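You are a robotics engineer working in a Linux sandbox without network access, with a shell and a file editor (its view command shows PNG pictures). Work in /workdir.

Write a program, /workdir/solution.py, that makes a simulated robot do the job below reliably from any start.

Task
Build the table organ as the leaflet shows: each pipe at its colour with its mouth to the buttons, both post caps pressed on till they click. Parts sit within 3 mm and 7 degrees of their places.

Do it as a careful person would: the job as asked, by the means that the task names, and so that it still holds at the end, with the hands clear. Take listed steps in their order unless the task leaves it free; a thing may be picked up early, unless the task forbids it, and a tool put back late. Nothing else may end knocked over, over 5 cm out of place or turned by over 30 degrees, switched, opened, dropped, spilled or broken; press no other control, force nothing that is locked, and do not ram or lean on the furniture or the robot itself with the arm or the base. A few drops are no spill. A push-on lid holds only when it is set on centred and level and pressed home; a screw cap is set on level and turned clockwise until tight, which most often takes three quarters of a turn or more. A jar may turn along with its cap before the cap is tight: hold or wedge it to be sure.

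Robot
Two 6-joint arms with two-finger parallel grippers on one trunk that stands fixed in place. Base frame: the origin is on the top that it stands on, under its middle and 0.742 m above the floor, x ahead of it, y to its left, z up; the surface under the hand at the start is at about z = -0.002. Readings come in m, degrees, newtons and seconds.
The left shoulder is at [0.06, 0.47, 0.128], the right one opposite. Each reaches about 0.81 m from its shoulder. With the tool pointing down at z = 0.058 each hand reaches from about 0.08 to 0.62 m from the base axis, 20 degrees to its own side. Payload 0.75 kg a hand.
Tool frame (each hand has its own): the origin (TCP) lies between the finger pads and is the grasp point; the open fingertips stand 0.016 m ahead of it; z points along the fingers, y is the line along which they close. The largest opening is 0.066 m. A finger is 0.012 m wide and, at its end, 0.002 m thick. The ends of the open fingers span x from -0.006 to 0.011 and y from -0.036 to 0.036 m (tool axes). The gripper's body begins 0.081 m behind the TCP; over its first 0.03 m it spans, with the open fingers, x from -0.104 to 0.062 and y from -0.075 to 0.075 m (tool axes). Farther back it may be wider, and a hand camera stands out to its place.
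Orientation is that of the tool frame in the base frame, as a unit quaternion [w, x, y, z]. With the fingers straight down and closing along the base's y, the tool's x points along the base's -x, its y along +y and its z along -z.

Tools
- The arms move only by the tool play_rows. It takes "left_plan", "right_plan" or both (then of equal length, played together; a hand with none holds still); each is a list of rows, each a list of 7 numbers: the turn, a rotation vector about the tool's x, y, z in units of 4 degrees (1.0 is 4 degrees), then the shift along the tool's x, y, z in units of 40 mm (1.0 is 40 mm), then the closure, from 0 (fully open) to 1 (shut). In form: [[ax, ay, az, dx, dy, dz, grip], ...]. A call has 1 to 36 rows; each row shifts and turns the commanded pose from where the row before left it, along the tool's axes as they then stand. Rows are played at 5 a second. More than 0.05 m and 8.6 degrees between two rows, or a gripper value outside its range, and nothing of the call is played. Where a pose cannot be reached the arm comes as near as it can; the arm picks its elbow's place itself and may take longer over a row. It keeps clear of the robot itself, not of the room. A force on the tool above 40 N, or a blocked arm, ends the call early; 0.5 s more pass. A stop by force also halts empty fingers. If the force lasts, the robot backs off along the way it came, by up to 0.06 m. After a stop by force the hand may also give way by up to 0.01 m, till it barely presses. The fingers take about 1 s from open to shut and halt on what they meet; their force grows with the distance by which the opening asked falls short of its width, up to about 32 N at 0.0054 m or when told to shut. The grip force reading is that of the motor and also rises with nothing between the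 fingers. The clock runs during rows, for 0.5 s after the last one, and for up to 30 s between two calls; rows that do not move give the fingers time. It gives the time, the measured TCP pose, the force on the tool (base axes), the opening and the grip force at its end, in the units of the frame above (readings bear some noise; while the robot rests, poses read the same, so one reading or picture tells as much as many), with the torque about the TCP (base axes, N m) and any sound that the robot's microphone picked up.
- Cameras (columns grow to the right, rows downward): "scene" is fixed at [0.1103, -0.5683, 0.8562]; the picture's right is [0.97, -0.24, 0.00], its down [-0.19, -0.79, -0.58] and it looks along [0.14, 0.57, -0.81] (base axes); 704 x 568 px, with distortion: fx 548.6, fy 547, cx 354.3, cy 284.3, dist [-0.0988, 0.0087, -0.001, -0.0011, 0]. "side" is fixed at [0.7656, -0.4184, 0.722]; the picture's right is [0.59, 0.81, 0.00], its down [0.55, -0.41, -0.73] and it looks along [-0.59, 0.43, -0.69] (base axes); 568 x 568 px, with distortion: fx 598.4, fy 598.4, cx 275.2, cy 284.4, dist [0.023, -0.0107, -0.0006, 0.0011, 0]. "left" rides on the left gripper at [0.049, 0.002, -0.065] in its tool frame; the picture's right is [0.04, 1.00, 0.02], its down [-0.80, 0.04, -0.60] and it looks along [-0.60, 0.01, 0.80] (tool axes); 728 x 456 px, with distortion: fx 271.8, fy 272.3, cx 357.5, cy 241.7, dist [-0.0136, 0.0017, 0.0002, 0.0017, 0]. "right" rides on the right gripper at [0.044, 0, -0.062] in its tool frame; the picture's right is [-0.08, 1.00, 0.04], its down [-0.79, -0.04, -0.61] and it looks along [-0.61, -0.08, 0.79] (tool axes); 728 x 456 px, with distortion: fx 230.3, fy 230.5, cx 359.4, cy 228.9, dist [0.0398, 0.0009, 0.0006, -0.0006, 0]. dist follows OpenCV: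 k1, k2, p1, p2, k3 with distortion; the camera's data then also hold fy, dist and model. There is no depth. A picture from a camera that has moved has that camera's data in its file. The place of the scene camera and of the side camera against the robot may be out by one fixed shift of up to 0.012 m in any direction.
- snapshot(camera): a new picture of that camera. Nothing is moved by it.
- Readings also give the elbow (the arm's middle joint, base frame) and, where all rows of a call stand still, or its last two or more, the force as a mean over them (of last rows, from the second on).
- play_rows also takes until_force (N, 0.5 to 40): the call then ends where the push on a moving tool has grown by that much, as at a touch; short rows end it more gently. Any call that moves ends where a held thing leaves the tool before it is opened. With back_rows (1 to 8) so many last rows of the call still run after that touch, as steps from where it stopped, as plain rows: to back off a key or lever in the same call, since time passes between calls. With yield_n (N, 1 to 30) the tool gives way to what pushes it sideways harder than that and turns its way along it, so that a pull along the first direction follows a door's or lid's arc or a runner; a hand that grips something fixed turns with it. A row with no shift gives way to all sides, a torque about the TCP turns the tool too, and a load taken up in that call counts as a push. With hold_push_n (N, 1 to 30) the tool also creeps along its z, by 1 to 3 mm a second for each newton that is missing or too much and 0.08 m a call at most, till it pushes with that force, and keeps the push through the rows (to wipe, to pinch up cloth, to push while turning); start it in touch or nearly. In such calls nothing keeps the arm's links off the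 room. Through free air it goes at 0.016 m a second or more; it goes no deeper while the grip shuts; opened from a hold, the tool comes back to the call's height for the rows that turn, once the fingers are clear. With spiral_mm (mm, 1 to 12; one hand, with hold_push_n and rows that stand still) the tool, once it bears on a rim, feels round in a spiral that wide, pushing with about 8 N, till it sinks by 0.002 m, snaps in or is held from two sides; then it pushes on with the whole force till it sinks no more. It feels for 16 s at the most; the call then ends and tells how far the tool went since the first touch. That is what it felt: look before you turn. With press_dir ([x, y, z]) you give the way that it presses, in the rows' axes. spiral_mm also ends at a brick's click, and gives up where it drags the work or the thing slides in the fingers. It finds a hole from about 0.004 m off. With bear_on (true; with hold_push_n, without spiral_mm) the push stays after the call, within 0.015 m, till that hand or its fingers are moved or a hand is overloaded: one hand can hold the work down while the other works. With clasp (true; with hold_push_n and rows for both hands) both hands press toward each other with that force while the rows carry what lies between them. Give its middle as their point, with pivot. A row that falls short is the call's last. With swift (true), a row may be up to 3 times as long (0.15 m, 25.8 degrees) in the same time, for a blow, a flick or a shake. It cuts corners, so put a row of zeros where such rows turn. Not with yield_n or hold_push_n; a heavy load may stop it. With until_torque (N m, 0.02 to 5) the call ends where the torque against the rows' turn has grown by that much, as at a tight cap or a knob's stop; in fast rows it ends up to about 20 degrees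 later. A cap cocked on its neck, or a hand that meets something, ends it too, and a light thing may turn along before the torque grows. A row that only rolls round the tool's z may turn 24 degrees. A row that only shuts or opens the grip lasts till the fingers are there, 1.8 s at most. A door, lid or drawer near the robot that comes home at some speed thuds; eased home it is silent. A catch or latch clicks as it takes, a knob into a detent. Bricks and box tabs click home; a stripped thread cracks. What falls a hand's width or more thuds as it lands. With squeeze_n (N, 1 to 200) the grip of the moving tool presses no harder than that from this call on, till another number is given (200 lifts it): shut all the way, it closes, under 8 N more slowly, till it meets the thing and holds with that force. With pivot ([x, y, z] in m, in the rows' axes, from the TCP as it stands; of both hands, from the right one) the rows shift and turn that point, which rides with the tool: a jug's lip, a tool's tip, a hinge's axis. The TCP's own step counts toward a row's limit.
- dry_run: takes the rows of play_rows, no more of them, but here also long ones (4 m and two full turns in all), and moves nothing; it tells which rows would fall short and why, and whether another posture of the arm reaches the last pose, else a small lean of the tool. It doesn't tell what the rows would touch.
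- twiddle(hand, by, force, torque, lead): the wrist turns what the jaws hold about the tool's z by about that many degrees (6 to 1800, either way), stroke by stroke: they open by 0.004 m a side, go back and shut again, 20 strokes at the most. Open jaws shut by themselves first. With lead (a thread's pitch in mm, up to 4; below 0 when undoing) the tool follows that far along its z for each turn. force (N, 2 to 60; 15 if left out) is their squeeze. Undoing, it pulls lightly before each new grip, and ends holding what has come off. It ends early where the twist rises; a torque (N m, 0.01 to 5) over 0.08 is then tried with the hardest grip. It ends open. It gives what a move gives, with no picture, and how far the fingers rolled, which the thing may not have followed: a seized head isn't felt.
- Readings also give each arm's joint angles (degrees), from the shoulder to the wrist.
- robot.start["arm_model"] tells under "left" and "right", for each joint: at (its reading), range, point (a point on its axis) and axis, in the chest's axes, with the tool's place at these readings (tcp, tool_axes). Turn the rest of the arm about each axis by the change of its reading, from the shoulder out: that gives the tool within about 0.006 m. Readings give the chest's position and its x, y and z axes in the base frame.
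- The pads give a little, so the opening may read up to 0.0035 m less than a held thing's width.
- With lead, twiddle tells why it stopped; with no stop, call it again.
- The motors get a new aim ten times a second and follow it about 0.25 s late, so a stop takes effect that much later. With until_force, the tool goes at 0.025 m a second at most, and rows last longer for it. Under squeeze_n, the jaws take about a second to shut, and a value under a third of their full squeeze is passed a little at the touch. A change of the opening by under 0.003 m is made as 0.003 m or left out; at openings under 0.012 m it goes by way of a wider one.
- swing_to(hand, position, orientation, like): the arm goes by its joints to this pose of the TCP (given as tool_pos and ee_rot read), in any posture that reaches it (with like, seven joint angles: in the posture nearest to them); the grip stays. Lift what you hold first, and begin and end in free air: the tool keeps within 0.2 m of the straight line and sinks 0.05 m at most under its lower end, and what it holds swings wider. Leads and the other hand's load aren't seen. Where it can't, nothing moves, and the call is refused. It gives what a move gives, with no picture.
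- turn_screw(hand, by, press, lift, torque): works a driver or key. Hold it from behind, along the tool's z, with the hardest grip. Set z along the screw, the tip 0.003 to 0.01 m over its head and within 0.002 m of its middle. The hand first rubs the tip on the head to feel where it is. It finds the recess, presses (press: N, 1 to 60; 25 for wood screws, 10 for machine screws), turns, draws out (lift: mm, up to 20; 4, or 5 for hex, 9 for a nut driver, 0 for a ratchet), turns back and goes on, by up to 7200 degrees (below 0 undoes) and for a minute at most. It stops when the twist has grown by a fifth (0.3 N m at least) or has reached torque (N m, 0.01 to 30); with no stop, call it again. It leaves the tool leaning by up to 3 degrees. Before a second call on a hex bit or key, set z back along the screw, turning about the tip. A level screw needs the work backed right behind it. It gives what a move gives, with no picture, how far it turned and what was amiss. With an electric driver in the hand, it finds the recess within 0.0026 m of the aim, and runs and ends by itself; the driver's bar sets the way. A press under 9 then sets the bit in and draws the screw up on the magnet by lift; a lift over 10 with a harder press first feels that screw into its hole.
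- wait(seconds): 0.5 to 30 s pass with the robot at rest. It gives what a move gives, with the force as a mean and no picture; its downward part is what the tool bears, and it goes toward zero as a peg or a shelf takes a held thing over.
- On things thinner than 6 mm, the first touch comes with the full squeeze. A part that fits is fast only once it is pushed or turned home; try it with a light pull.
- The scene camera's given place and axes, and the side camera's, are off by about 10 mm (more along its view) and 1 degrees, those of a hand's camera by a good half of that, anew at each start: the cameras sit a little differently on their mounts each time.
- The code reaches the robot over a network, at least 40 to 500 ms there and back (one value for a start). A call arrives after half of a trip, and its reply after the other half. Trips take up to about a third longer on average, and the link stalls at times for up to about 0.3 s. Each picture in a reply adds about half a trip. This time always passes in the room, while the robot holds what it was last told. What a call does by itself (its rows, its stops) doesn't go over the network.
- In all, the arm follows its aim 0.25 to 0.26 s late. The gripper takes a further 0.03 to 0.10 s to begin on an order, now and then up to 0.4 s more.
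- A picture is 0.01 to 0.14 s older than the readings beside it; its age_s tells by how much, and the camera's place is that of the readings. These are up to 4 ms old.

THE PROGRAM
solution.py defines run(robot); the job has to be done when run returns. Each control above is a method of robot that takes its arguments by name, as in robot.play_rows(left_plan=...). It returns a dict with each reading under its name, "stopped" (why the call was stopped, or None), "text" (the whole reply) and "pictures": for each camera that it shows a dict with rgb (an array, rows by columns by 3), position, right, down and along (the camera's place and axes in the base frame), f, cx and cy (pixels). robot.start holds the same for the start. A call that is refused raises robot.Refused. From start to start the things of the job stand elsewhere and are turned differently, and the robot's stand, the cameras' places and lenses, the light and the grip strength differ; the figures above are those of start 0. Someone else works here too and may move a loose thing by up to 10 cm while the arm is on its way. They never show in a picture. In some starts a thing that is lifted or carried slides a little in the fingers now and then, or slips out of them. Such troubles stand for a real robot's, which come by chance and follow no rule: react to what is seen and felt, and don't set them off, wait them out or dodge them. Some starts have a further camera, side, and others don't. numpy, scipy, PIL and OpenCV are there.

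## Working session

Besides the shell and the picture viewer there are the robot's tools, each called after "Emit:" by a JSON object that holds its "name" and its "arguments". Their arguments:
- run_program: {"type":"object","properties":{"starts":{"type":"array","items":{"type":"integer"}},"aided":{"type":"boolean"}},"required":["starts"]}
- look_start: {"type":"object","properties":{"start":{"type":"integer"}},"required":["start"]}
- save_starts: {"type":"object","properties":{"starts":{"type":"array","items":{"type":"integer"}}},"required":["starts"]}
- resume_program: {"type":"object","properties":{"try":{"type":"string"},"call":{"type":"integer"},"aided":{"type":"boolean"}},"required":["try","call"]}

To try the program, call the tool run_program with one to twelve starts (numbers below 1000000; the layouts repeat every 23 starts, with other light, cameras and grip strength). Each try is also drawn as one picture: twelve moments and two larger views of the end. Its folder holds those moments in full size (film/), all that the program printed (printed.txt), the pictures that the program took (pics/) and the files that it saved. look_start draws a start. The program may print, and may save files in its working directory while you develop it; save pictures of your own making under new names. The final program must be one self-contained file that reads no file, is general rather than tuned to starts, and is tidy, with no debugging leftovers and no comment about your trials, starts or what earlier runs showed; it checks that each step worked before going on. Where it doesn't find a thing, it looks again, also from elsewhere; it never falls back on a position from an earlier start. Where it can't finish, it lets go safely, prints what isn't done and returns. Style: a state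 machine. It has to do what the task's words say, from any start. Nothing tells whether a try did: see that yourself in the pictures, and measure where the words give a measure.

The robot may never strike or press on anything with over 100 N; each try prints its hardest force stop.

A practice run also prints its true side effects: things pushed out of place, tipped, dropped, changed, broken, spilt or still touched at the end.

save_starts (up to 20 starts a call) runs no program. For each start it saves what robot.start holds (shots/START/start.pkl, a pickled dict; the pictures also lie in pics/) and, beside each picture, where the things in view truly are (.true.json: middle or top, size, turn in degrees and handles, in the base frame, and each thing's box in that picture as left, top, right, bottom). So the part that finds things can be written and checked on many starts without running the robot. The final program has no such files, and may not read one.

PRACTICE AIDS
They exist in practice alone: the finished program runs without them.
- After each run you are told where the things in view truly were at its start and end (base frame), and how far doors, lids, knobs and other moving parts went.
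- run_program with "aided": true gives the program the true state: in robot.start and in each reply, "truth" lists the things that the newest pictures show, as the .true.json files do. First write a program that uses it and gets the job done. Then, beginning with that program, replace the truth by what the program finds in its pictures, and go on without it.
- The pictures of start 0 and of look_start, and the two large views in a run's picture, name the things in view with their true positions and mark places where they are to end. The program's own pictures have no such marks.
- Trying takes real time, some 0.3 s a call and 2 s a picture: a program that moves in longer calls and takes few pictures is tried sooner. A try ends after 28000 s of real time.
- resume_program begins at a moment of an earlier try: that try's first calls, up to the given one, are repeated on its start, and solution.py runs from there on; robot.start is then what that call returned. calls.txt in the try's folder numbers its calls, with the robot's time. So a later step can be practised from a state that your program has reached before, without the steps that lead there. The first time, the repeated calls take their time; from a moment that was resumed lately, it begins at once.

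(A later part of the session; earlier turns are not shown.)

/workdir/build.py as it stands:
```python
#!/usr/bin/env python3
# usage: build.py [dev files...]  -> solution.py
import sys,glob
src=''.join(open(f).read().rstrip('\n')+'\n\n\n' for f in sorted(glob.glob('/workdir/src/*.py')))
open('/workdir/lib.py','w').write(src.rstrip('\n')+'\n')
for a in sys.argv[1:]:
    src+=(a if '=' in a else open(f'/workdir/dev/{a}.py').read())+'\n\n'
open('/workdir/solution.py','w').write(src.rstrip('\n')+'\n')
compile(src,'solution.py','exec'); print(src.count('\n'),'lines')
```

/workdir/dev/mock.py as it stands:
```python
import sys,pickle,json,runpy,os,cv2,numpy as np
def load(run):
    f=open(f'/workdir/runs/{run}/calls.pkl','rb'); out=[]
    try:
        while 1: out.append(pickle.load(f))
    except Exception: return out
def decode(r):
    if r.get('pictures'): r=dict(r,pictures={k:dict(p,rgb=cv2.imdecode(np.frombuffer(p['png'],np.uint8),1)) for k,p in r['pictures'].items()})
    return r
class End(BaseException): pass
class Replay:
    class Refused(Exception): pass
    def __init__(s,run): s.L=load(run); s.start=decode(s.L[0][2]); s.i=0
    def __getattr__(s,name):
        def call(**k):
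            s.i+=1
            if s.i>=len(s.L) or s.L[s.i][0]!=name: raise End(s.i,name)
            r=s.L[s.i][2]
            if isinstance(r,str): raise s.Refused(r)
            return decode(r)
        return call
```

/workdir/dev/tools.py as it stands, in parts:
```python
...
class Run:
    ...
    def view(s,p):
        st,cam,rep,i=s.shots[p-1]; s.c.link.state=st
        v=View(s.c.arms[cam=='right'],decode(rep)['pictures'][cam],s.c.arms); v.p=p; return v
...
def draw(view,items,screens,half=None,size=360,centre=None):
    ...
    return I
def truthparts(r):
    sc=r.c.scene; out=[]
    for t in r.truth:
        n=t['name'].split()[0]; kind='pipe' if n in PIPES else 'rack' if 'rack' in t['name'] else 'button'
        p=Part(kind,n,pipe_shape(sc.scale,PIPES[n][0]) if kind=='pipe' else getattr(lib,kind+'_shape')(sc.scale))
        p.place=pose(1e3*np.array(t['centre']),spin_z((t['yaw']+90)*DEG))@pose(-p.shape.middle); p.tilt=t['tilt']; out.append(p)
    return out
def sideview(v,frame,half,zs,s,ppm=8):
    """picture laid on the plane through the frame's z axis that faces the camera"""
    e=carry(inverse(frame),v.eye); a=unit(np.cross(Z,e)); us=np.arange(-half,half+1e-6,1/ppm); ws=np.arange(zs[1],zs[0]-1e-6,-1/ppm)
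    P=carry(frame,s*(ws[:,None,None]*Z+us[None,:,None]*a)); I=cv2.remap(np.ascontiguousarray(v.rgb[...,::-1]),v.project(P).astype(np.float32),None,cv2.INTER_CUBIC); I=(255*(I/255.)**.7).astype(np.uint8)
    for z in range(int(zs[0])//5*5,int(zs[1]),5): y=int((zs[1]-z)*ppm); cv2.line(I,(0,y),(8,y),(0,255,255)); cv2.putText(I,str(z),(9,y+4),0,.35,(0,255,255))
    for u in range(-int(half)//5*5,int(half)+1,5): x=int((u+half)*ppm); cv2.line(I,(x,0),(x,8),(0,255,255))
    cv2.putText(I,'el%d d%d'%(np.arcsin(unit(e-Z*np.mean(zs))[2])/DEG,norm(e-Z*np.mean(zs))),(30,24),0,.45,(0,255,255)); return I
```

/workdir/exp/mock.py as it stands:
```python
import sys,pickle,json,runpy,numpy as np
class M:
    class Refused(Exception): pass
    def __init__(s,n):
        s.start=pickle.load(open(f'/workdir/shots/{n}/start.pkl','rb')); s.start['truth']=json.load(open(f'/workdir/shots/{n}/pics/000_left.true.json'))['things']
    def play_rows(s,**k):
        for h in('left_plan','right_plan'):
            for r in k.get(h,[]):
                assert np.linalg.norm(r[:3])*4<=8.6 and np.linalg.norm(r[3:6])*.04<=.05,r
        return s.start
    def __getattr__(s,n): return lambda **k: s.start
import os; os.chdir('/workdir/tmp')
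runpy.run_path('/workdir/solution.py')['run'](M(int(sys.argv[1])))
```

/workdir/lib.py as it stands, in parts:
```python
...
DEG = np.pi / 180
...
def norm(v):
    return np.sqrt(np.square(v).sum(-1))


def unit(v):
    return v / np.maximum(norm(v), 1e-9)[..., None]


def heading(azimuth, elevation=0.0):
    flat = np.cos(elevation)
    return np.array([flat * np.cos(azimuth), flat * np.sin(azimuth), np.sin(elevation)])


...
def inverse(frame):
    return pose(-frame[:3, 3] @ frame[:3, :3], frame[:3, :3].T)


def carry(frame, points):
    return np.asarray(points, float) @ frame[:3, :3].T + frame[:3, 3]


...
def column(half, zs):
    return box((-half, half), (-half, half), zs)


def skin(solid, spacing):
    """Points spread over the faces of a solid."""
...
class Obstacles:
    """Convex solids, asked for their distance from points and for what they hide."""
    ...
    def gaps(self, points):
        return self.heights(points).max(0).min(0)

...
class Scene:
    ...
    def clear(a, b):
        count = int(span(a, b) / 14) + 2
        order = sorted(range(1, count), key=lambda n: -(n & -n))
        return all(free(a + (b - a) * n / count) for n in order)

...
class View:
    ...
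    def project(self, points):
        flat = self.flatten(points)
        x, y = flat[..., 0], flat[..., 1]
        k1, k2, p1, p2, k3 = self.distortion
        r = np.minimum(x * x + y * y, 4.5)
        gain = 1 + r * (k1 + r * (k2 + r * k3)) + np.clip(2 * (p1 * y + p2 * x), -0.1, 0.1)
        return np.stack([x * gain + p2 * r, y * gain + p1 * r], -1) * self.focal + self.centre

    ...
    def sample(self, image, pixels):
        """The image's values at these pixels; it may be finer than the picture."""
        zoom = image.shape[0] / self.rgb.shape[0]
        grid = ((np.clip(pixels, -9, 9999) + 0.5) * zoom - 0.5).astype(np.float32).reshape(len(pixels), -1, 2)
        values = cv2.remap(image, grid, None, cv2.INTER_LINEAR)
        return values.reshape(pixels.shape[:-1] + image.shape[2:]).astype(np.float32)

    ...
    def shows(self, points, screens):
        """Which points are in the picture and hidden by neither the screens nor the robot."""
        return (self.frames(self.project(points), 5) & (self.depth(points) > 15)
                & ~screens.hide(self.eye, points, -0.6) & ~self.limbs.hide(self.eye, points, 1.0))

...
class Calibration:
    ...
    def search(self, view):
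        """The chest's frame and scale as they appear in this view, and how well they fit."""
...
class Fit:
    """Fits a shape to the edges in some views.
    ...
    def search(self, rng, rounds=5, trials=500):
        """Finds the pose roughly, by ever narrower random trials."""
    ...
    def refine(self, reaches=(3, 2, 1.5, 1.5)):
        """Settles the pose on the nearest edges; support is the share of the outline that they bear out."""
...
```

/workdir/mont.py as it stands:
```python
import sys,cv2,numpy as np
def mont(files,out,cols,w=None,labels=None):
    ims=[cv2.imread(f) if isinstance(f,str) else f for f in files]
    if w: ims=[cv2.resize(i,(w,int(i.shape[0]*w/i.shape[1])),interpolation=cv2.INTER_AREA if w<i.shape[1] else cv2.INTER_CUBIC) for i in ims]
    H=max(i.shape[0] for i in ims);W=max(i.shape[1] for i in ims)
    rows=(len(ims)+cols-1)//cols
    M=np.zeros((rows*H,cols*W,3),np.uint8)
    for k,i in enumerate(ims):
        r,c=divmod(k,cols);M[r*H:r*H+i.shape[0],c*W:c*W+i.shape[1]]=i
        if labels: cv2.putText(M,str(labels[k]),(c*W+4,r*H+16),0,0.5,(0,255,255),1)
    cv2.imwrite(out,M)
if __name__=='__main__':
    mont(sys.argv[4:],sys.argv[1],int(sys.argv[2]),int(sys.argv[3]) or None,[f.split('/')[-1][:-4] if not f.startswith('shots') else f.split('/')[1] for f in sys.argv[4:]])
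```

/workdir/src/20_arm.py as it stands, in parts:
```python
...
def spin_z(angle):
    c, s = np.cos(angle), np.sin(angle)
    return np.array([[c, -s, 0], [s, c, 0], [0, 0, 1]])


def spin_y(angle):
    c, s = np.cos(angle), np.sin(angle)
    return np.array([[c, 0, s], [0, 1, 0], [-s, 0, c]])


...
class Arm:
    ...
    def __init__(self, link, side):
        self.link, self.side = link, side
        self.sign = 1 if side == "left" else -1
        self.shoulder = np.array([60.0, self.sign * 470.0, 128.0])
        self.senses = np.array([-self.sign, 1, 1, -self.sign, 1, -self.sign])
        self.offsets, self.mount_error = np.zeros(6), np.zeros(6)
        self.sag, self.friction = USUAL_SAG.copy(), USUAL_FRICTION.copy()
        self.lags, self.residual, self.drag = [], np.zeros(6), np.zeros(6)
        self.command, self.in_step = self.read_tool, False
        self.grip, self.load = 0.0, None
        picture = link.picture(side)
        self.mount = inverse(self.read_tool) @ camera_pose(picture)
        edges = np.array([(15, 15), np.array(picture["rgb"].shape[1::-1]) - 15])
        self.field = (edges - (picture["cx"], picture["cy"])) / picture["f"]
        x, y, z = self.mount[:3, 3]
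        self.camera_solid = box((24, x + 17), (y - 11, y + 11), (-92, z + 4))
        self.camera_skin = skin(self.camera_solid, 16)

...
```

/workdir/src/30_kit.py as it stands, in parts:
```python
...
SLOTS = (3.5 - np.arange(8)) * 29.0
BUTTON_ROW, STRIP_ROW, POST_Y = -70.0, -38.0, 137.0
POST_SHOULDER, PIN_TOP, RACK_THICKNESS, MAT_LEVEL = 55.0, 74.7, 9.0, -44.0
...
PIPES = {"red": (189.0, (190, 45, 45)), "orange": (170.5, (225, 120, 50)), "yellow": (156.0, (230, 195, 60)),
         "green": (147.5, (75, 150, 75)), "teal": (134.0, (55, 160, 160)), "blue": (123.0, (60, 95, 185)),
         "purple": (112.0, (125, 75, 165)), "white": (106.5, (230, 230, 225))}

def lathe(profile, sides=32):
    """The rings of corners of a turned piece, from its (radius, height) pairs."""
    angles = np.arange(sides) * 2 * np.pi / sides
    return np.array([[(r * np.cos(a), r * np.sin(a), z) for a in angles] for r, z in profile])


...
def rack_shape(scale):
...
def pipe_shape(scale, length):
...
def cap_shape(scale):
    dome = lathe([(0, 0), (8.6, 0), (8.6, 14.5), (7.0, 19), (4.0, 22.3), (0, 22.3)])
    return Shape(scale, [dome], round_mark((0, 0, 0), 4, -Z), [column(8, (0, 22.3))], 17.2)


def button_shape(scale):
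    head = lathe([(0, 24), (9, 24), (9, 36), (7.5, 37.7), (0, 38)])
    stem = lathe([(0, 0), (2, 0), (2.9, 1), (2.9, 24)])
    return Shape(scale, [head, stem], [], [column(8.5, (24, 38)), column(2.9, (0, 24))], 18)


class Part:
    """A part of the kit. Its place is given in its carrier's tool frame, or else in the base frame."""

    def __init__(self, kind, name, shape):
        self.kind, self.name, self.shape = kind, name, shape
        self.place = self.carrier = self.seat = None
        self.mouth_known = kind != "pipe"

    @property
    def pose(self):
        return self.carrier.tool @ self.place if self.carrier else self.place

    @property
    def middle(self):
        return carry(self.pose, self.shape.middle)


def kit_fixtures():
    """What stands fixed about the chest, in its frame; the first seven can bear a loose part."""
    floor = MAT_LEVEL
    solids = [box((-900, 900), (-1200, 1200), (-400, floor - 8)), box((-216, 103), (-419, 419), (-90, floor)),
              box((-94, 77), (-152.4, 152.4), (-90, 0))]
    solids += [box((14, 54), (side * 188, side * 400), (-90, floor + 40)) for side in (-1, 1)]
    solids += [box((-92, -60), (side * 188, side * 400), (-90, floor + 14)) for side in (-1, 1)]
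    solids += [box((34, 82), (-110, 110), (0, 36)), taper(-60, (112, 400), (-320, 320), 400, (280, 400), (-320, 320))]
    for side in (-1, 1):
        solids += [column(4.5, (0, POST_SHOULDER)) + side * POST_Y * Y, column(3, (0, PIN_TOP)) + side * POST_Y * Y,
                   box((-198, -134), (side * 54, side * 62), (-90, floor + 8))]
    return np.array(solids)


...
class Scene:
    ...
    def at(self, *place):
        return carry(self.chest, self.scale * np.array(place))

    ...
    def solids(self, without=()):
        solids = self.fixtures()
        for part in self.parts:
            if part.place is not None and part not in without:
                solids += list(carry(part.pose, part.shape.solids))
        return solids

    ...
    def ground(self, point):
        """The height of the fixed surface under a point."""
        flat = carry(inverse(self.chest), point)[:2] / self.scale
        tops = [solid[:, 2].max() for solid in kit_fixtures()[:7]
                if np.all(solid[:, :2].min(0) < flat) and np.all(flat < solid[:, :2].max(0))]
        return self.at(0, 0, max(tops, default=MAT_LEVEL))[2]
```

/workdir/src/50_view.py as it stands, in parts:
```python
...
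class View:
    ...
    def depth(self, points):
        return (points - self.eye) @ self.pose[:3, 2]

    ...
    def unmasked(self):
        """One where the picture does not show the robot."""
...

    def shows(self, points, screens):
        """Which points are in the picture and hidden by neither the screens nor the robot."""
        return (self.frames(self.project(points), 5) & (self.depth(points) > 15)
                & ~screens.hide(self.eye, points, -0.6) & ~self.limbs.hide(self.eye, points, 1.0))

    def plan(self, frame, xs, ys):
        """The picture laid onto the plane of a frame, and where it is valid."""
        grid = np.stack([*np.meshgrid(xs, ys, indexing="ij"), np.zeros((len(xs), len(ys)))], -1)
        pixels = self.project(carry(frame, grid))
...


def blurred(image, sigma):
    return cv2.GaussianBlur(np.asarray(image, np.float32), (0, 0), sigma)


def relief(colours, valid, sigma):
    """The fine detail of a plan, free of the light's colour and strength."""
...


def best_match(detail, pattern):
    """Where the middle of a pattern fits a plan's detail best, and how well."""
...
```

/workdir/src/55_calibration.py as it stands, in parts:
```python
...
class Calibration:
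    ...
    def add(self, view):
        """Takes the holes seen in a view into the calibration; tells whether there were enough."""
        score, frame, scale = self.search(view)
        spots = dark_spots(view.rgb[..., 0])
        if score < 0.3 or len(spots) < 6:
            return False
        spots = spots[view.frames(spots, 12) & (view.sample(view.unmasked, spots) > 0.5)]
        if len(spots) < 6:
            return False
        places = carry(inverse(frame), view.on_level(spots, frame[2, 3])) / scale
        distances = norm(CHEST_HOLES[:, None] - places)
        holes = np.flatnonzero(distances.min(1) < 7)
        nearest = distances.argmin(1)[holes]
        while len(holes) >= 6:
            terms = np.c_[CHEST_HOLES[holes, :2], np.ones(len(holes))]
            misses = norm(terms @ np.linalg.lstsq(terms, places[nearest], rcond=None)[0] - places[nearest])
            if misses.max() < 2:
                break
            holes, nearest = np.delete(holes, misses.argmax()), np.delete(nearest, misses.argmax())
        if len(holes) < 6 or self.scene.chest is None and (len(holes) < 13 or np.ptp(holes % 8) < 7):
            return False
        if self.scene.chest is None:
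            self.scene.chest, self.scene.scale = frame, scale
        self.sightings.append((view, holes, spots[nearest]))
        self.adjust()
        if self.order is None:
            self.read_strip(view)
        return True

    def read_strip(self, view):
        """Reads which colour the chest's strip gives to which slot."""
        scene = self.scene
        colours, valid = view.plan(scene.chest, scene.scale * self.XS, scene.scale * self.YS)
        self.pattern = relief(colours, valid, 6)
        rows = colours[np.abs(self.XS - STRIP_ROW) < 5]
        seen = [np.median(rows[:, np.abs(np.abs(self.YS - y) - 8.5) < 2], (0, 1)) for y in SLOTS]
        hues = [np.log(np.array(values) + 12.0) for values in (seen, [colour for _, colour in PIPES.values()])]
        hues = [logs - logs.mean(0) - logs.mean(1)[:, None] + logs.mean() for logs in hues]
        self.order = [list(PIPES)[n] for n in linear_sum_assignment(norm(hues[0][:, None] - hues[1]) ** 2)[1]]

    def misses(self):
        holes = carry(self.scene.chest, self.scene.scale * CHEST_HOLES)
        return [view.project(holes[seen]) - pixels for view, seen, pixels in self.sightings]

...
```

```bash
cd /workdir; cat > tmp/t17.py <<'E'
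from tools import *
from collections import defaultdict
C=defaultdict(list)
for n in (2,3,6,8,9,15,19):
    r=Run(f'011_start{n}'); sc=r.c.scene; s=sc.scale; rng=np.random.default_rng(0); sc.parts=truthparts(r); V=[r.view(p) for p in range(3,len(r.shots)+1)]; S0=Obstacles(sc.solids())
    def col(v,P,S):
        P=np.array(P); m=v.shows(P,S); return np.median(v.sample(v.rgb,v.project(P[m])),0) if m.any() else None
    def med(L): return np.median([l for l in L if l is not None],0)
    W={a:med([col(v,[sc.at(-38+x,y,0) for x in (-4,0,4) for y in (-112,-116,-91)],S0) for v in V[:26] if v.arm is a]) for a in r.c.arms}; print(n,*W.values())
    def add(k,v,c):
        if c is not None: C[k].append(np.log((c+12)/(W[v.arm]+12)))
    for v in V[26:]:
        for k,P in dict(mat=[(-130,200,-44),(-130,-200,-44),(-20,380,-44)],table=[(-240,200,-52),(-240,-200,-52),(50,-470,-52)],chest=[(-15,0,0),(-85,100,0),(-85,-100,0)],holder=[(-70,237,-30),(-70,-237,-30)]).items():
            for p in P: add(k,v,col(v,[sc.at(*p)],S0))
        for nm,y in zip(PIPES,SLOTS): add('strip '+nm,v,col(v,[sc.at(-38,y+e,0) for e in (-9,9)],S0))
        for p in sc.parts[1:]:
            S=Obstacles(sc.solids([p])); top=p.shape.length
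            if not v.shows(carry(p.pose,[top*Z]),S)[0] or norm(v.eye-p.middle)>350: continue
            f=Fit(p.shape,p.pose,pose(p.middle),[5,5,2]+[1*DEG]*3,[v],S).search(rng).refine()
            if f.support<.55: continue
            e=carry(inverse(f.pose),v.eye)-top*Z; N=max((X,Y,-X,-Y),key=lambda a:a@e)
            if p.kind=='button': add('button',v,col(v,carry(f.pose,[31*s*Z]),S))
            else:
                add(p.name,v,col(v,carry(f.pose,[top*Z+8.4*s*a for a in (X,Y,-X,-Y)]),S) if unit(e)[2]>.6 else None)
                if N@unit(e)>.5: add(p.name,v,col(v,carry(f.pose,[(top-6)*Z+10*s*N]),S)); add('pipe wood',v,col(v,carry(f.pose,[(top-30)*Z+10*s*N]),S))
for k in sorted(C):
    a=np.array(C[k]); print('%-13s'%k,len(a),'G',np.percentile(a[:,1],[3,50,97]),'R-G',np.percentile(a[:,0]-a[:,1],[3,50,97]),'B-G',np.percentile(a[:,2]-a[:,1],[3,50,97]))
E
./py tmp/t17.py
```

```text
2 [228.  211.5 194. ] [203.  191.  165.5]
3 [228.5 221.5 195. ] [217.  203.5 178.5]
6 [223. 229. 207.] [254.75 237.5  223.5 ]
8 [254.5 255.  233. ] [200.75 181.   158.75]
9 [232.  225.5 195.5] [212. 197. 179.]
15 [254.5 247.  209. ] [190.5 167.5 156.5]
19 [232.  225.5 203.5] [183. 172. 148.]
blue          49 G [-1.63 -1.14 -0.78] R-G [-0.27 -0.17 -0.03] B-G [0.18 0.39 0.5 ]
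button        186 G [-0.6  -0.11  0.13] R-G [-0.01  0.03  0.09] B-G [-0.16 -0.06 -0.01]
chest         90 G [-1.18 -0.68 -0.45] R-G [0.22 0.35 0.44] B-G [-0.69 -0.36 -0.17]
green         44 G [-1.25 -0.8  -0.47] R-G [-0.36 -0.31 -0.2 ] B-G [-0.47 -0.35 -0.21]
holder        81 G [-0.71 -0.31 -0.12] R-G [0.08 0.12 0.21] B-G [-0.34 -0.23 -0.12]
mat           127 G [-1.58 -1.19 -0.98] R-G [0.3  0.35 0.44] B-G [-0.06  0.01  0.12]
orange        39 G [-1.29 -0.98 -0.46] R-G [0.43 0.52 0.63] B-G [-0.8  -0.61 -0.37]
pipe wood     99 G [-1.04 -0.62 -0.4 ] R-G [0.12 0.17 0.28] B-G [-0.44 -0.31 -0.24]
purple        27 G [-1.52 -1.15 -0.76] R-G [0.2  0.26 0.33] B-G [0.34 0.44 0.54]
red           23 G [-1.71 -1.53 -1.03] R-G [0.75 0.87 1.01] B-G [-0.37 -0.04  0.15]
strip blue    32 G [-1.25 -0.82 -0.68] R-G [-0.37 -0.24 -0.17] B-G [0.33 0.44 0.61]
strip green   31 G [-1.08 -0.52 -0.42] R-G [-0.41 -0.31 -0.16] B-G [-0.44 -0.34 -0.26]
strip orange  38 G [-0.67 -0.55 -0.42] R-G [0.35 0.46 0.56] B-G [-1.   -0.49 -0.33]
strip purple  27 G [-1.54 -0.99 -0.83] R-G [0.24 0.29 0.37] B-G [0.23 0.52 0.64]
strip red     37 G [-1.47 -1.07 -0.82] R-G [0.6  0.83 1.05] B-G [-0.31  0.02  0.19]
strip teal    34 G [-0.98 -0.43 -0.33] R-G [-0.84 -0.62 -0.41] B-G [-0.07  0.05  0.16]
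strip white   27 G [-0.74  0.01  0.1 ] R-G [-0.03 -0.    0.12] B-G [-0.11  0.    0.03]
strip yellow  36 G [-0.72 -0.18 -0.12] R-G [0.09 0.14 0.35] B-G [-1.2  -0.79 -0.45]
table         88 G [-0.68 -0.29 -0.12] R-G [0.11 0.17 0.24] B-G [-0.39 -0.29 -0.13]
teal          31 G [-1.12 -0.62 -0.27] R-G [-0.78 -0.62 -0.45] B-G [-0.04  0.03  0.13]
white         33 G [-0.93 -0.14  0.1 ] R-G [-0.02  0.02  0.13] B-G [-0.26 -0.01  0.02]
yellow        36 G [-1.03 -0.32 -0.1 ] R-G [0.11 0.18 0.28] B-G [-1.27 -0.83 -0.61]
```

```bash
cd /workdir; python3 - <<'E'
s=open('src/30_kit.py').read()
a,b=s.index("PIPES = "),s.index("def lathe(")
s=s[:a]+'''PIPES = {"red": 189.0, "orange": 170.0, "yellow": 156.0, "green": 147.5,
         "teal": 134.0, "blue": 123.0, "purple": 112.0, "white": 106.5}
# Colours against white, as logarithms: green, red over green, blue over green.
TINTS = {"red": (-1.45, 0.87, -0.04), "orange": (-0.9, 0.53, -0.6), "yellow": (-0.4, 0.17, -0.8),
         "green": (-0.8, -0.31, -0.35), "teal": (-0.6, -0.62, 0.03), "blue": (-1.1, -0.18, 0.39),
         "purple": (-1.1, 0.26, 0.44), "white": (-0.25, 0.03, -0.06), "brass": (-1.1, 0.25, -0.68),
         "wood": (-0.45, 0.15, -0.27), "chest": (-0.8, 0.36, -0.4), "mat": (-1.25, 0.33, -0.02),
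         "dark": (-1.7, 0.05, -0.05)}


'''+s[b:]
a,b=s.index("class Part:"),s.index("    @property\n    def pose(self)")
s=s[:a]+'''class Part:
    """A part of the kit. Its place is given in its carrier's tool frame, or else in the base frame.

    Its badge is the middle of the piece that has its colour.
    """

    def __init__(self, kind, colour, shape, badge):
        self.kind, self.colour, self.shape, self.badge = kind, colour, shape, badge * Z
        self.name = f"{colour} {kind}"
        self.place = self.carrier = self.seat = None
        self.mouth_known = kind != "pipe"

'''+s[b:]
s=s.replace('''def kit_fixtures():''','''def kit_parts(scale):
    cap, button = cap_shape(scale), button_shape(scale)
    parts = [Part("rack", "dark", rack_shape(scale), 0)]
    parts += [Part("pipe", colour, pipe_shape(scale, length), scale * (length - 5)) for colour, length in PIPES.items()]
    parts += [Part("cap", "brass", cap, scale * 10) for _ in range(2)]
    return parts + [Part("button", "white", button, scale * 31) for _ in SLOTS]


def kit_fixtures():''')
s=s.replace("the first seven can bear a loose part","table, mat and chest come first").replace("kit_fixtures()[:7]","kit_fixtures()[:3]")
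open('src/30_kit.py','w').write(s)

s=open('src/20_arm.py').read()
s=s.replace("self.grip, self.load = 0.0, None\n","self.grip, self.load, self.whites = 0.0, None, []\n")
open('src/20_arm.py','w').write(s)

s=open('src/50_view.py').read()
s=s.replace('''    def shows(self''','''    def tints(self, colours):
        logs = np.log((colours + 12) / (np.median(self.arm.whites, 0) + 12))
        return logs[..., [1, 0, 2]] - logs[..., 1:2] * (0, 1, 1)

    @cached_property
    def labels(self):
        """For each pixel at half size, the number of the nearest of the tints."""
        tints = self.tints(cv2.resize(blurred(self.rgb, 0.8), None, fx=0.5, fy=0.5)).astype(np.float32)
        return np.argmin([np.square(tints - np.float32(tint)) @ np.float32((0.05, 1.5, 1))
                          for tint in TINTS.values()], 0).astype(np.uint8)

    def mask(self, colour):
        alike = ("yellow", "brass") if colour in ("yellow", "brass") else (colour,)
        return np.float32([name in alike for name in TINTS])[self.labels]

    def shows(self''')
open('src/50_view.py','w').write(s)

s=open('src/55_calibration.py').read()
a,b=s.index("        if self.order is None:"),s.index("    def misses(")
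s=s[:a]+'''        self.read_strip(view)
        return True

    def read_strip(self, view):
        """Takes the camera's white from the chest's strip, and once which colour it gives to which slot."""
        scene = self.scene
        ends = np.array([scene.at(STRIP_ROW + x, y, 0) for x in (-4, 0, 4) for y in (-117, 117)])
        view.arm.whites += list(view.sample(view.rgb, view.project(ends))[view.shows(ends, Obstacles(scene.solids()))])
        if self.order is None and view.arm.whites:
            colours, valid = view.plan(scene.chest, scene.scale * self.XS, scene.scale * self.YS)
            self.pattern = relief(colours, valid, 6)
            rows = view.tints(colours[np.abs(self.XS - STRIP_ROW) < 5])
            seen = np.array([np.median(rows[:, np.abs(np.abs(self.YS - y) - 8.5) < 2], (0, 1)) for y in SLOTS])
            costs = np.square(seen[:, None] - [TINTS[colour] for colour in PIPES]) @ (0.05, 1, 1)
            self.order = [list(PIPES)[n] for n in linear_sum_assignment(costs)[1]]

'''+s[b:]
open('src/55_calibration.py','w').write(s)
s=open('dev/tools.py').read()
a=s.index("def truthparts"); b=s.index("def sideview")
s=s[:a]+'''def truthparts(r,truth=None):
    sc=r.c.scene; out=[]; kit=kit_parts(sc.scale)
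    for t in truth or r.truth:
        n=t['name'].split()[0]; kind='pipe' if n in PIPES else 'rack' if 'rack' in t['name'] else 'button' if 'button' in t['name'] else 'cap' if 'cap' in t['name'] else None
        if not kind: continue
        p=next(p for p in kit if p.kind==kind and p.place is None and (kind!='pipe' or p.colour==n))
        p.place=pose(1e3*np.array(t['centre']),spin_z((t['yaw']+90)*DEG))@pose(-p.shape.middle); p.tilt=t['tilt']; out.append(p)
    return out
'''+s[b:]
open('dev/tools.py','w').write(s)
E
cat > src/65_find.py <<'E'
# ---------------------------------------------------------------- finding loose parts

BLOB_SIZES = 1.4 * 1.5 ** np.arange(7)
FIELD = np.array([(-400, -560, -60), (125, 560, 200)])


def badge_places(scene, part, views, screens):
    """Places where the views agree on a patch of the part's colour and size, the likeliest first."""
    layers, points = [], [np.zeros((1, 3))]
    for view in views:
        mask = view.mask(part.colour) * view.unmasked[::2, ::2]
        layers.append(np.array([blurred(mask, size) - blurred(mask, 2.2 * size) for size in BLOB_SIZES]))
        best = layers[-1].max(0)
        peaks = np.argwhere((best == cv2.dilate(best, np.ones((9, 9)))) & (best > 0.2))
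        if len(peaks):
            rays = view.rays(2 * peaks[np.argsort(-best[tuple(peaks.T)])[:25], ::-1] + 0.5)
            points.append(np.vstack(view.eye + np.geomspace(50, 520, 110)[:, None, None] * rays))
    points = np.vstack(points)
    local = carry(inverse(scene.chest), points)
    points = points[np.all((local > FIELD[0]) & (local < FIELD[1]), 1)]
    points = points[screens.gaps(points) > 4]
    sums, counts = np.zeros(len(points)), np.ones(len(points))
    for view, layer in zip(views, layers):
        shown = view.shows(points, screens) & (norm(points - view.eye) < 520)
        columns, rows = (view.project(points[shown]) / 2 + 0.25).astype(int).T
        sizes = 2.6 * view.focal[0] / view.depth(points[shown])
        sums[shown] += layer[np.abs(np.log(sizes[:, None] / BLOB_SIZES)).argmin(1), rows, columns]
        counts[shown] += 1
    scores = sums / counts
    while len(scores) and scores.max() > 0.12:
        point = points[scores.argmax()]
        yield point
        scores[norm(points - point) < 20] = 0


def resting_poses(scene, part, badge):
    """The ways in which a part can stand or lie with its badge at this place."""
    azimuths = np.arange(0, 360, 10 if part.kind == "pipe" else 30) * DEG
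    height = badge[2] - scene.ground(badge)
    leans = []
    if -28 < height - part.badge[2] < 12:
        leans += [(azimuth, 0.0) for azimuth in (azimuths[:9:2] if part.kind == "pipe" else [0.0])]
    if height < 24 and part.kind != "pipe":
        leans += [(0.0, np.pi)] + [(azimuth, np.pi / 2) for azimuth in azimuths]
    if height < 90 and part.kind == "pipe":
        for azimuth in azimuths:
            rise = badge[2] - 8 - scene.ground(badge - 0.7 * part.badge[2] * heading(azimuth))
            leans += [(azimuth, np.pi / 2)] + [(azimuth, np.arccos(min(rise / part.badge[2], 1)))] * int(abs(rise) > 12)
    return [pose(badge, spin_z(azimuth) @ spin_y(lean)) @ pose(-part.badge) for azimuth, lean in leans]


def rack_poses(scene, part, views):
    """Where the rack's outline fits the views best, lying flat on the mat or on the chest."""
    xs, ys = (np.arange(*FIELD[:, n], 2.5) for n in range(2))
    top, found = part.shape.points[part.shape.points[:, 2] > part.shape.length - 0.1], []
    for level in (MAT_LEVEL + 8, MAT_LEVEL, 0):
        frame = scene.chest @ pose(scene.scale * level * Z)
        plans = [view.plan(frame @ pose(part.shape.length * Z), xs, ys) for view in views]
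        edges = sum(valid * np.minimum(norm(np.dstack(np.gradient(np.log(colours + 12), axis=(0, 1)))), 0.25)
                    for colours, valid in plans) / (0.5 + sum(valid for _, valid in plans))
        edges = blurred(edges, 0.5) - blurred(edges, 3)
        for yaw in np.arange(-90, 90, 2) * DEG:
            cells = np.round((top @ spin_z(yaw).T)[:, :2] / 2.5).astype(int)
            half = np.abs(cells).max(0) + 4
            drawing = np.zeros(2 * half + 1)
            drawing[tuple((cells + half).T)] = 0.2
            score, cell = best_match(edges, blurred(drawing, 0.8) - blurred(drawing, 3))
            found.append((score, frame @ pose((*(FIELD[0, :2] + 2.5 * cell), 0), spin_z(yaw))))
    return [guess for _, guess in sorted(found, key=lambda entry: -entry[0])[:5]]


def nearest_views(views, points, screens, count=3):
    shares = [view.shows(points, screens).mean() / norm(view.eye - points.mean(0)) for view in views]
    return [views[n] for n in np.argsort(shares)[::-1][:count] if shares[n] > 0]


def coloured_share(part, frame, views, screens):
    """How much of the part's badge has the part's colour in these views."""
    seen = [np.full(2, 0.5)]
    for view in views:
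        points = carry(frame, part.badge + skin(column(0.5 * part.shape.width - 3, (-3, 3)), 6))
        seen.append(view.sample(view.mask(part.colour), view.project(points))[view.shows(points, screens)])
    return np.concatenate(seen).mean() if part.kind != "rack" else 1.0


def best_fit(part, guesses, views, screens, rng):
    fits = [Fit(part.shape, guess, pose(carry(guess, part.badge)), [3.5, 3.5, 4.5] + [5 * DEG] * 3, views, screens)
            .search(rng, 4, 300).refine((3, 2)) for guess in guesses]
    fits = sorted(fits, key=lambda fit: -fit.support * fit.count / (fit.count + 30))[:3]
    return max((fit.refine() for fit in fits), key=lambda fit: fit.support * fit.count / (fit.count + 30), default=None)


def detect(scene, part, views, rng):
    """The pose of a loose part that these views show, or None."""
    screens = Obstacles(scene.solids([part]))
    if part.kind == "rack":
        guesses = rack_poses(scene, part, views)
        fits = [best_fit(part, guesses, nearest_views(views, carry(guesses[0], part.shape.skin), screens), screens, rng)]
    else:
        fits = (best_fit(part, resting_poses(scene, part, badge), nearest_views(views, badge[None], screens), screens, rng)
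                for badge in itertools.islice(badge_places(scene, part, views, screens), 12))
    for fit in fits:
        if fit and fit.support > 0.45 and coloured_share(part, fit.pose, fit.views, screens) > 0.25:
            return fit.pose
    return None
E
python3 build.py; cat > tmp/t18.py <<'E'
from tools import *
ims=[]
for n in map(int,sys.argv[1:]):
    r=Run(f'011_start{n}'); sc=r.c.scene; rng=np.random.default_rng(0); T=truthparts(r)
    for p in range(3,29): r.c.calibration.read_strip(r.view(p))
    V=[r.view(p) for p in (29,30,31,32,34,36,37,38,39,41) if p<=len(r.shots)]; sc.parts=kit_parts(sc.scale); print(n,r.c.calibration.order==list(PIPES))
    cs=lib.coloured_share; bf=lib.best_fit; L=[]
    def bf2(part,g,vs,S,rng):
        f=bf(part,g,vs,S,rng)
        if f: L.append(f); f.col=cs(part,f.pose,f.views,S)
        return f
    lib.best_fit=bf2
    for p in sc.parts:
        L.clear(); t=time.time(); p.place=detect(sc,p,V,rng)
        e=min([norm(q.middle-p.middle) for q in T if q.name==p.name],default=-1) if p.place is not None else None
        if e is None or e>8 or e<0 or len(L)>1 or L[-1].support<.6 or L[-1].col<.4: print('  ',p.name,e and round(e,1),None if e is None else round(p.place[2,2],2),' '.join('%.2f/%.2f'%(f.support,f.col) for f in L),'t',round(time.time()-t,1))
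        if e is not None and (e>13 or e<0): ims.append(draw(L[-1].views[0],[(p.shape,p.place)],L[-1].screens,size=200))
    lib.best_fit=bf
mont(ims,'tmp/m.png',7)
E
time ./py tmp/t18.py 2 3 6 8 9 15 19
```

```text
1283 lines
2 True
   red pipe 274.8 0.1 0.51/0.38 t 1.9
   yellow pipe 2.7 1.0 0.26/0.36 0.43/0.67 0.65/0.61 t 2.8
   teal pipe 8.9 1.0 0.86/0.55 t 0.2
   blue pipe 275.0 0.2 0.58/0.73 t 1.3
   purple pipe 13.3 1.0 0.62/0.75 t 1.7
   white pipe None None 0.32/0.95 0.39/0.78 0.35/0.95 0.38/0.85 0.31/0.61 0.34/0.55 0.33/0.99 0.34/0.63 0.45/0.78 0.36/0.79 0.44/0.61 0.32/0.63 t 18.6
   brass cap -1 -0.05 0.74/0.94 t 0.6
   brass cap -1 0.02 0.75/0.50 t 0.6
   white button 11.6 1.0 0.68/0.98 t 0.6
   white button 10.3 0.99 0.80/0.92 t 0.7
   white button 8.6 1.0 0.76/0.90 t 0.7
   white button 117.8 0.03 0.46/0.86 t 0.9
3 True
   orange pipe None None 0.62/0.15 0.59/0.16 0.32/0.13 t 0.7
   yellow pipe 5.1 1.0 0.30/0.89 0.33/0.74 0.72/0.51 t 1.8
   green pipe 9.4 1.0 0.70/0.68 t 0.6
   teal pipe 8.7 1.0 0.65/0.62 t 0.4
   blue pipe 9.6 1.0 0.72/0.80 t 0.4
   purple pipe 9.1 1.0 0.64/0.64 t 0.3
   white pipe 261.6 0.13 0.35/0.97 0.27/0.88 0.33/0.93 0.31/0.98 0.31/0.85 0.49/0.76 t 9.1
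   brass cap -1 -0.05 0.72/0.93 t 0.3
   brass cap -1 0.02 0.74/0.85 t 0.3
   white button None None 0.40/0.79 t 0.8
   white button None None 0.32/0.76 t 0.9
6 True
   orange pipe 2.8 1.0 0.70/0.35 t 0.3
   yellow pipe 282.8 -0.01 0.33/0.79 0.59/0.60 t 2.1
   green pipe 2.7 1.0 0.59/0.61 t 0.3
   purple pipe 4.8 1.0 0.41/0.43 0.70/0.70 t 1.1
   white pipe None None 0.30/0.81 0.30/0.93 0.36/0.90 0.40/0.39 0.34/0.70 0.32/0.76 0.37/0.38 0.33/0.65 0.40/0.16 0.40/0.10 t 14.6
   brass cap -1 0.16 0.63/0.81 t 0.4
   brass cap -1 0.12 0.65/0.68 t 0.5
   white button None None 0.45/0.96 t 0.9
   white button 62.0 0.09 0.52/0.96 t 0.8
   white button None None  t 0.7
8 True
   orange pipe 1.7 1.0 0.66/0.34 t 0.6
   yellow pipe 1.4 1.0 0.32/0.57 0.71/0.55 t 1.3
   teal pipe 298.7 0.06 0.74/0.62 t 1.1
   white pipe 164.3 0.05 0.32/0.82 0.35/0.79 0.36/0.91 0.41/0.92 0.30/0.85 0.28/0.87 0.29/0.83 0.39/0.78 0.36/0.70 0.49/0.79 t 15.1
   brass cap -1 -0.13 0.62/0.97 t 0.4
   brass cap -1 -0.03 0.66/0.50 t 0.4
   white button 64.0 1.0 0.82/0.94 t 0.6
9 True
   yellow pipe 9.5 1.0 0.40/0.79 0.31/0.62 0.67/0.72 t 2.4
   green pipe 11.2 1.0 0.63/0.67 t 0.3
   teal pipe 353.0 0.02 0.68/0.49 t 1.1
   white pipe None None 0.32/0.91 0.28/0.94 0.32/0.94 0.37/0.60 0.29/0.86 0.32/0.95 0.32/0.54 0.31/0.89 0.34/0.81 0.32/0.97 0.32/0.56 0.27/0.80 t 18.2
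   brass cap -1 -0.03 0.62/0.98 t 0.4
   brass cap -1 -0.04 0.69/0.68 t 0.4
   white button 8.7 1.0 0.77/0.98 t 0.6
   white button 11.0 1.0 0.65/0.84 t 0.6
   white button 95.1 1.0 0.77/0.94 t 0.7
15 True
   red pipe 7.0 1.0 0.59/0.60 t 0.5
   orange pipe None None 0.38/0.13 t 1.8
   white pipe 166.7 0.05 0.38/0.96 0.29/0.94 0.35/0.92 0.33/0.96 0.29/0.90 0.33/0.85 0.32/0.85 0.33/0.87 0.60/0.96 t 13.7
   brass cap -1 0.03 0.55/0.53 t 0.4
   brass cap -1 -0.09 0.62/0.18 0.59/0.50 t 0.6
19 True
   red pipe None None  t 0.3
   orange pipe 8.4 1.0 0.66/0.45 t 0.5
   yellow pipe 8.7 1.0 0.32/0.45 0.27/0.73 0.70/0.61 t 2.2
   white pipe None None 0.28/0.97 0.41/0.78 0.39/0.91 0.37/0.46 0.25/0.83 0.30/0.86 0.34/0.81 0.40/0.66 0.37/0.67 0.33/0.83 0.34/0.60 0.38/0.57 t 16.4
   brass cap -1 1.0 0.88/0.95 t 0.4
   brass cap -1 -0.03 0.72/0.83 t 0.4
   white button 8.6 1.0 0.72/0.96 t 0.6
   white button 9.4 1.0 0.84/0.97 t 0.6
   white button 5.0 1.0 0.42/0.88 0.82/0.50 t 0.8
real	3m21.443s
user	3m15.170s
sys	0m4.969s
```

View /workdir/tmp/m.png

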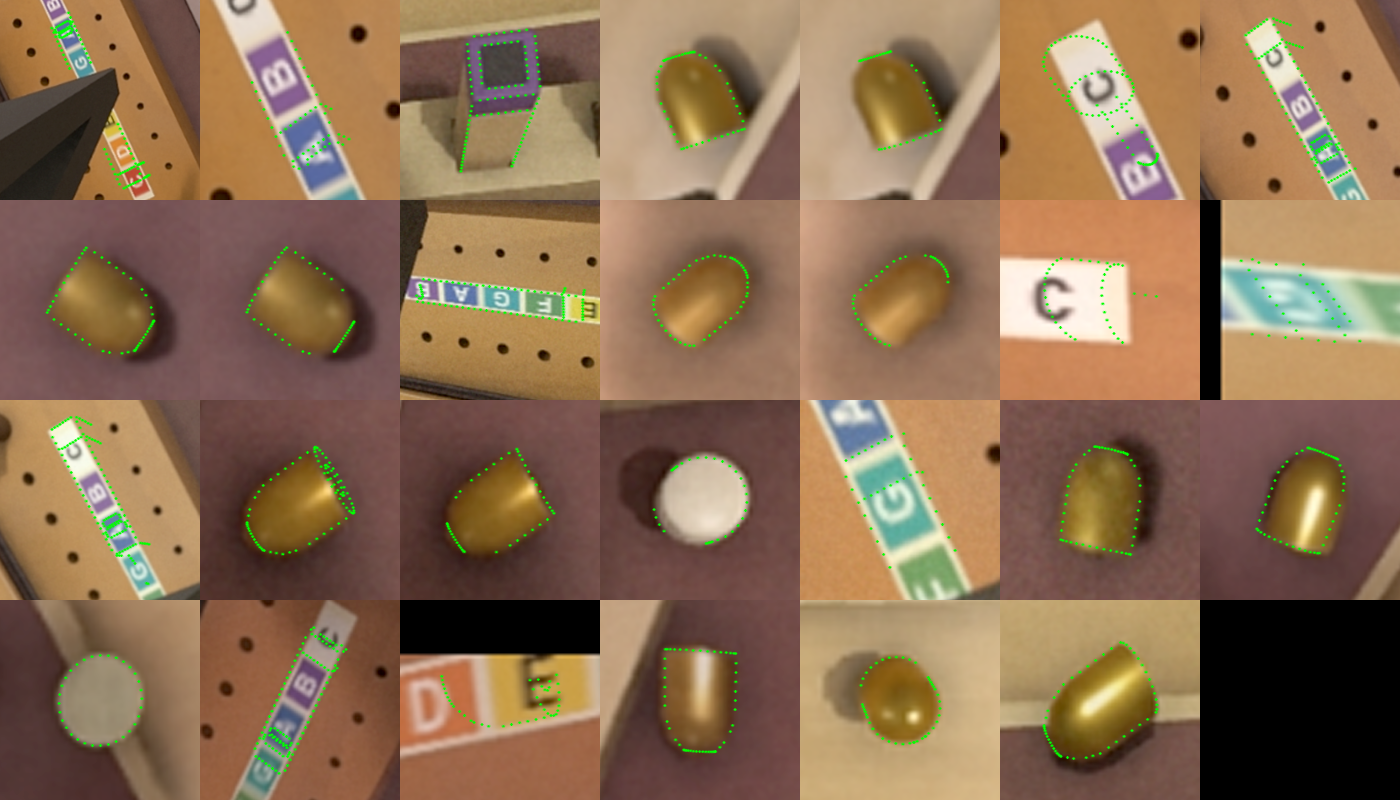

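```bash
cd /workdir; sed -e "s/C\[k\].append(/C[(n,v.arm.side,k)].append(/" -e '/^for k in sorted(C)/,$d' tmp/t17.py > tmp/t19.py; cat >> tmp/t19.py <<'E'
for n,s in sorted({k[:2] for k in C}):
    print(n,s,*[(k,(np.median(C[n,s,k],0)[[0,2]]-np.median(C[n,s,k],0)[1]).round(2)).__str__().replace('array','').replace(', dtype=float32','') for k in ('chest','strip orange','orange','strip red','red') if C[n,s,k]])
E
./py tmp/t19.py
```

```text
2 [228.  211.5 194. ] [203.  191.  165.5]
3 [228.5 221.5 195. ] [217.  203.5 178.5]
6 [223. 229. 207.] [254.75 237.5  223.5 ]
8 [254.5 255.  233. ] [200.75 181.   158.75]
9 [232.  225.5 195.5] [212. 197. 179.]
15 [254.5 247.  209. ] [190.5 167.5 156.5]
19 [232.  225.5 203.5] [183. 172. 148.]
2 left ('chest', ([ 0.34, -0.51])) ('strip orange', ([ 0.46, -0.73])) ('strip red', ([ 0.84, -0.23]))
2 right ('chest', ([ 0.37, -0.7 ])) ('strip orange', ([ 0.44, -0.91])) ('strip red', ([ 0.78, -0.3 ]))
3 left ('chest', ([ 0.34, -0.26])) ('strip orange', ([ 0.52, -0.38])) ('strip red', ([0.81, 0.06]))
3 right ('chest', ([ 0.33, -0.47])) ('strip orange', ([ 0.4, -0.5])) ('strip red', ([ 0.73, -0.12]))
6 left ('chest', ([ 0.32, -0.45])) ('strip orange', ([ 0.43, -0.65])) ('strip red', ([ 0.84, -0.16]))
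6 right ('chest', ([ 0.45, -0.39])) ('strip orange', ([ 0.54, -0.55])) ('strip red', ([ 0.82, -0.05]))
8 left ('chest', ([ 0.26, -0.33])) ('strip orange', ([ 0.4, -0.5])) ('strip red', ([ 0.69, -0.09]))
8 right ('chest', ([ 0.38, -0.39]))
9 left ('chest', ([ 0.34, -0.34])) ('strip orange', ([ 0.47, -0.51])) ('strip red', ([0.88, 0.03]))
9 right ('chest', ([ 0.41, -0.42])) ('strip orange', ([ 0.55, -0.5 ])) ('strip red', ([0.89, 0.1 ]))
15 left ('chest', ([ 0.4, -0.3])) ('strip orange', ([ 0.5 , -0.38])) ('strip red', ([0.91, 0.15]))
15 right ('chest', ([ 0.38, -0.32])) ('strip orange', ([ 0.5, -0.4])) ('strip red', ([0.85, 0.11]))
19 left ('chest', ([ 0.3 , -0.21])) ('strip orange', ([ 0.47, -0.43])) ('strip red', ([0.78, 0.06]))
19 right ('chest', ([ 0.35, -0.39])) ('strip orange', ([ 0.35, -0.45]))
```

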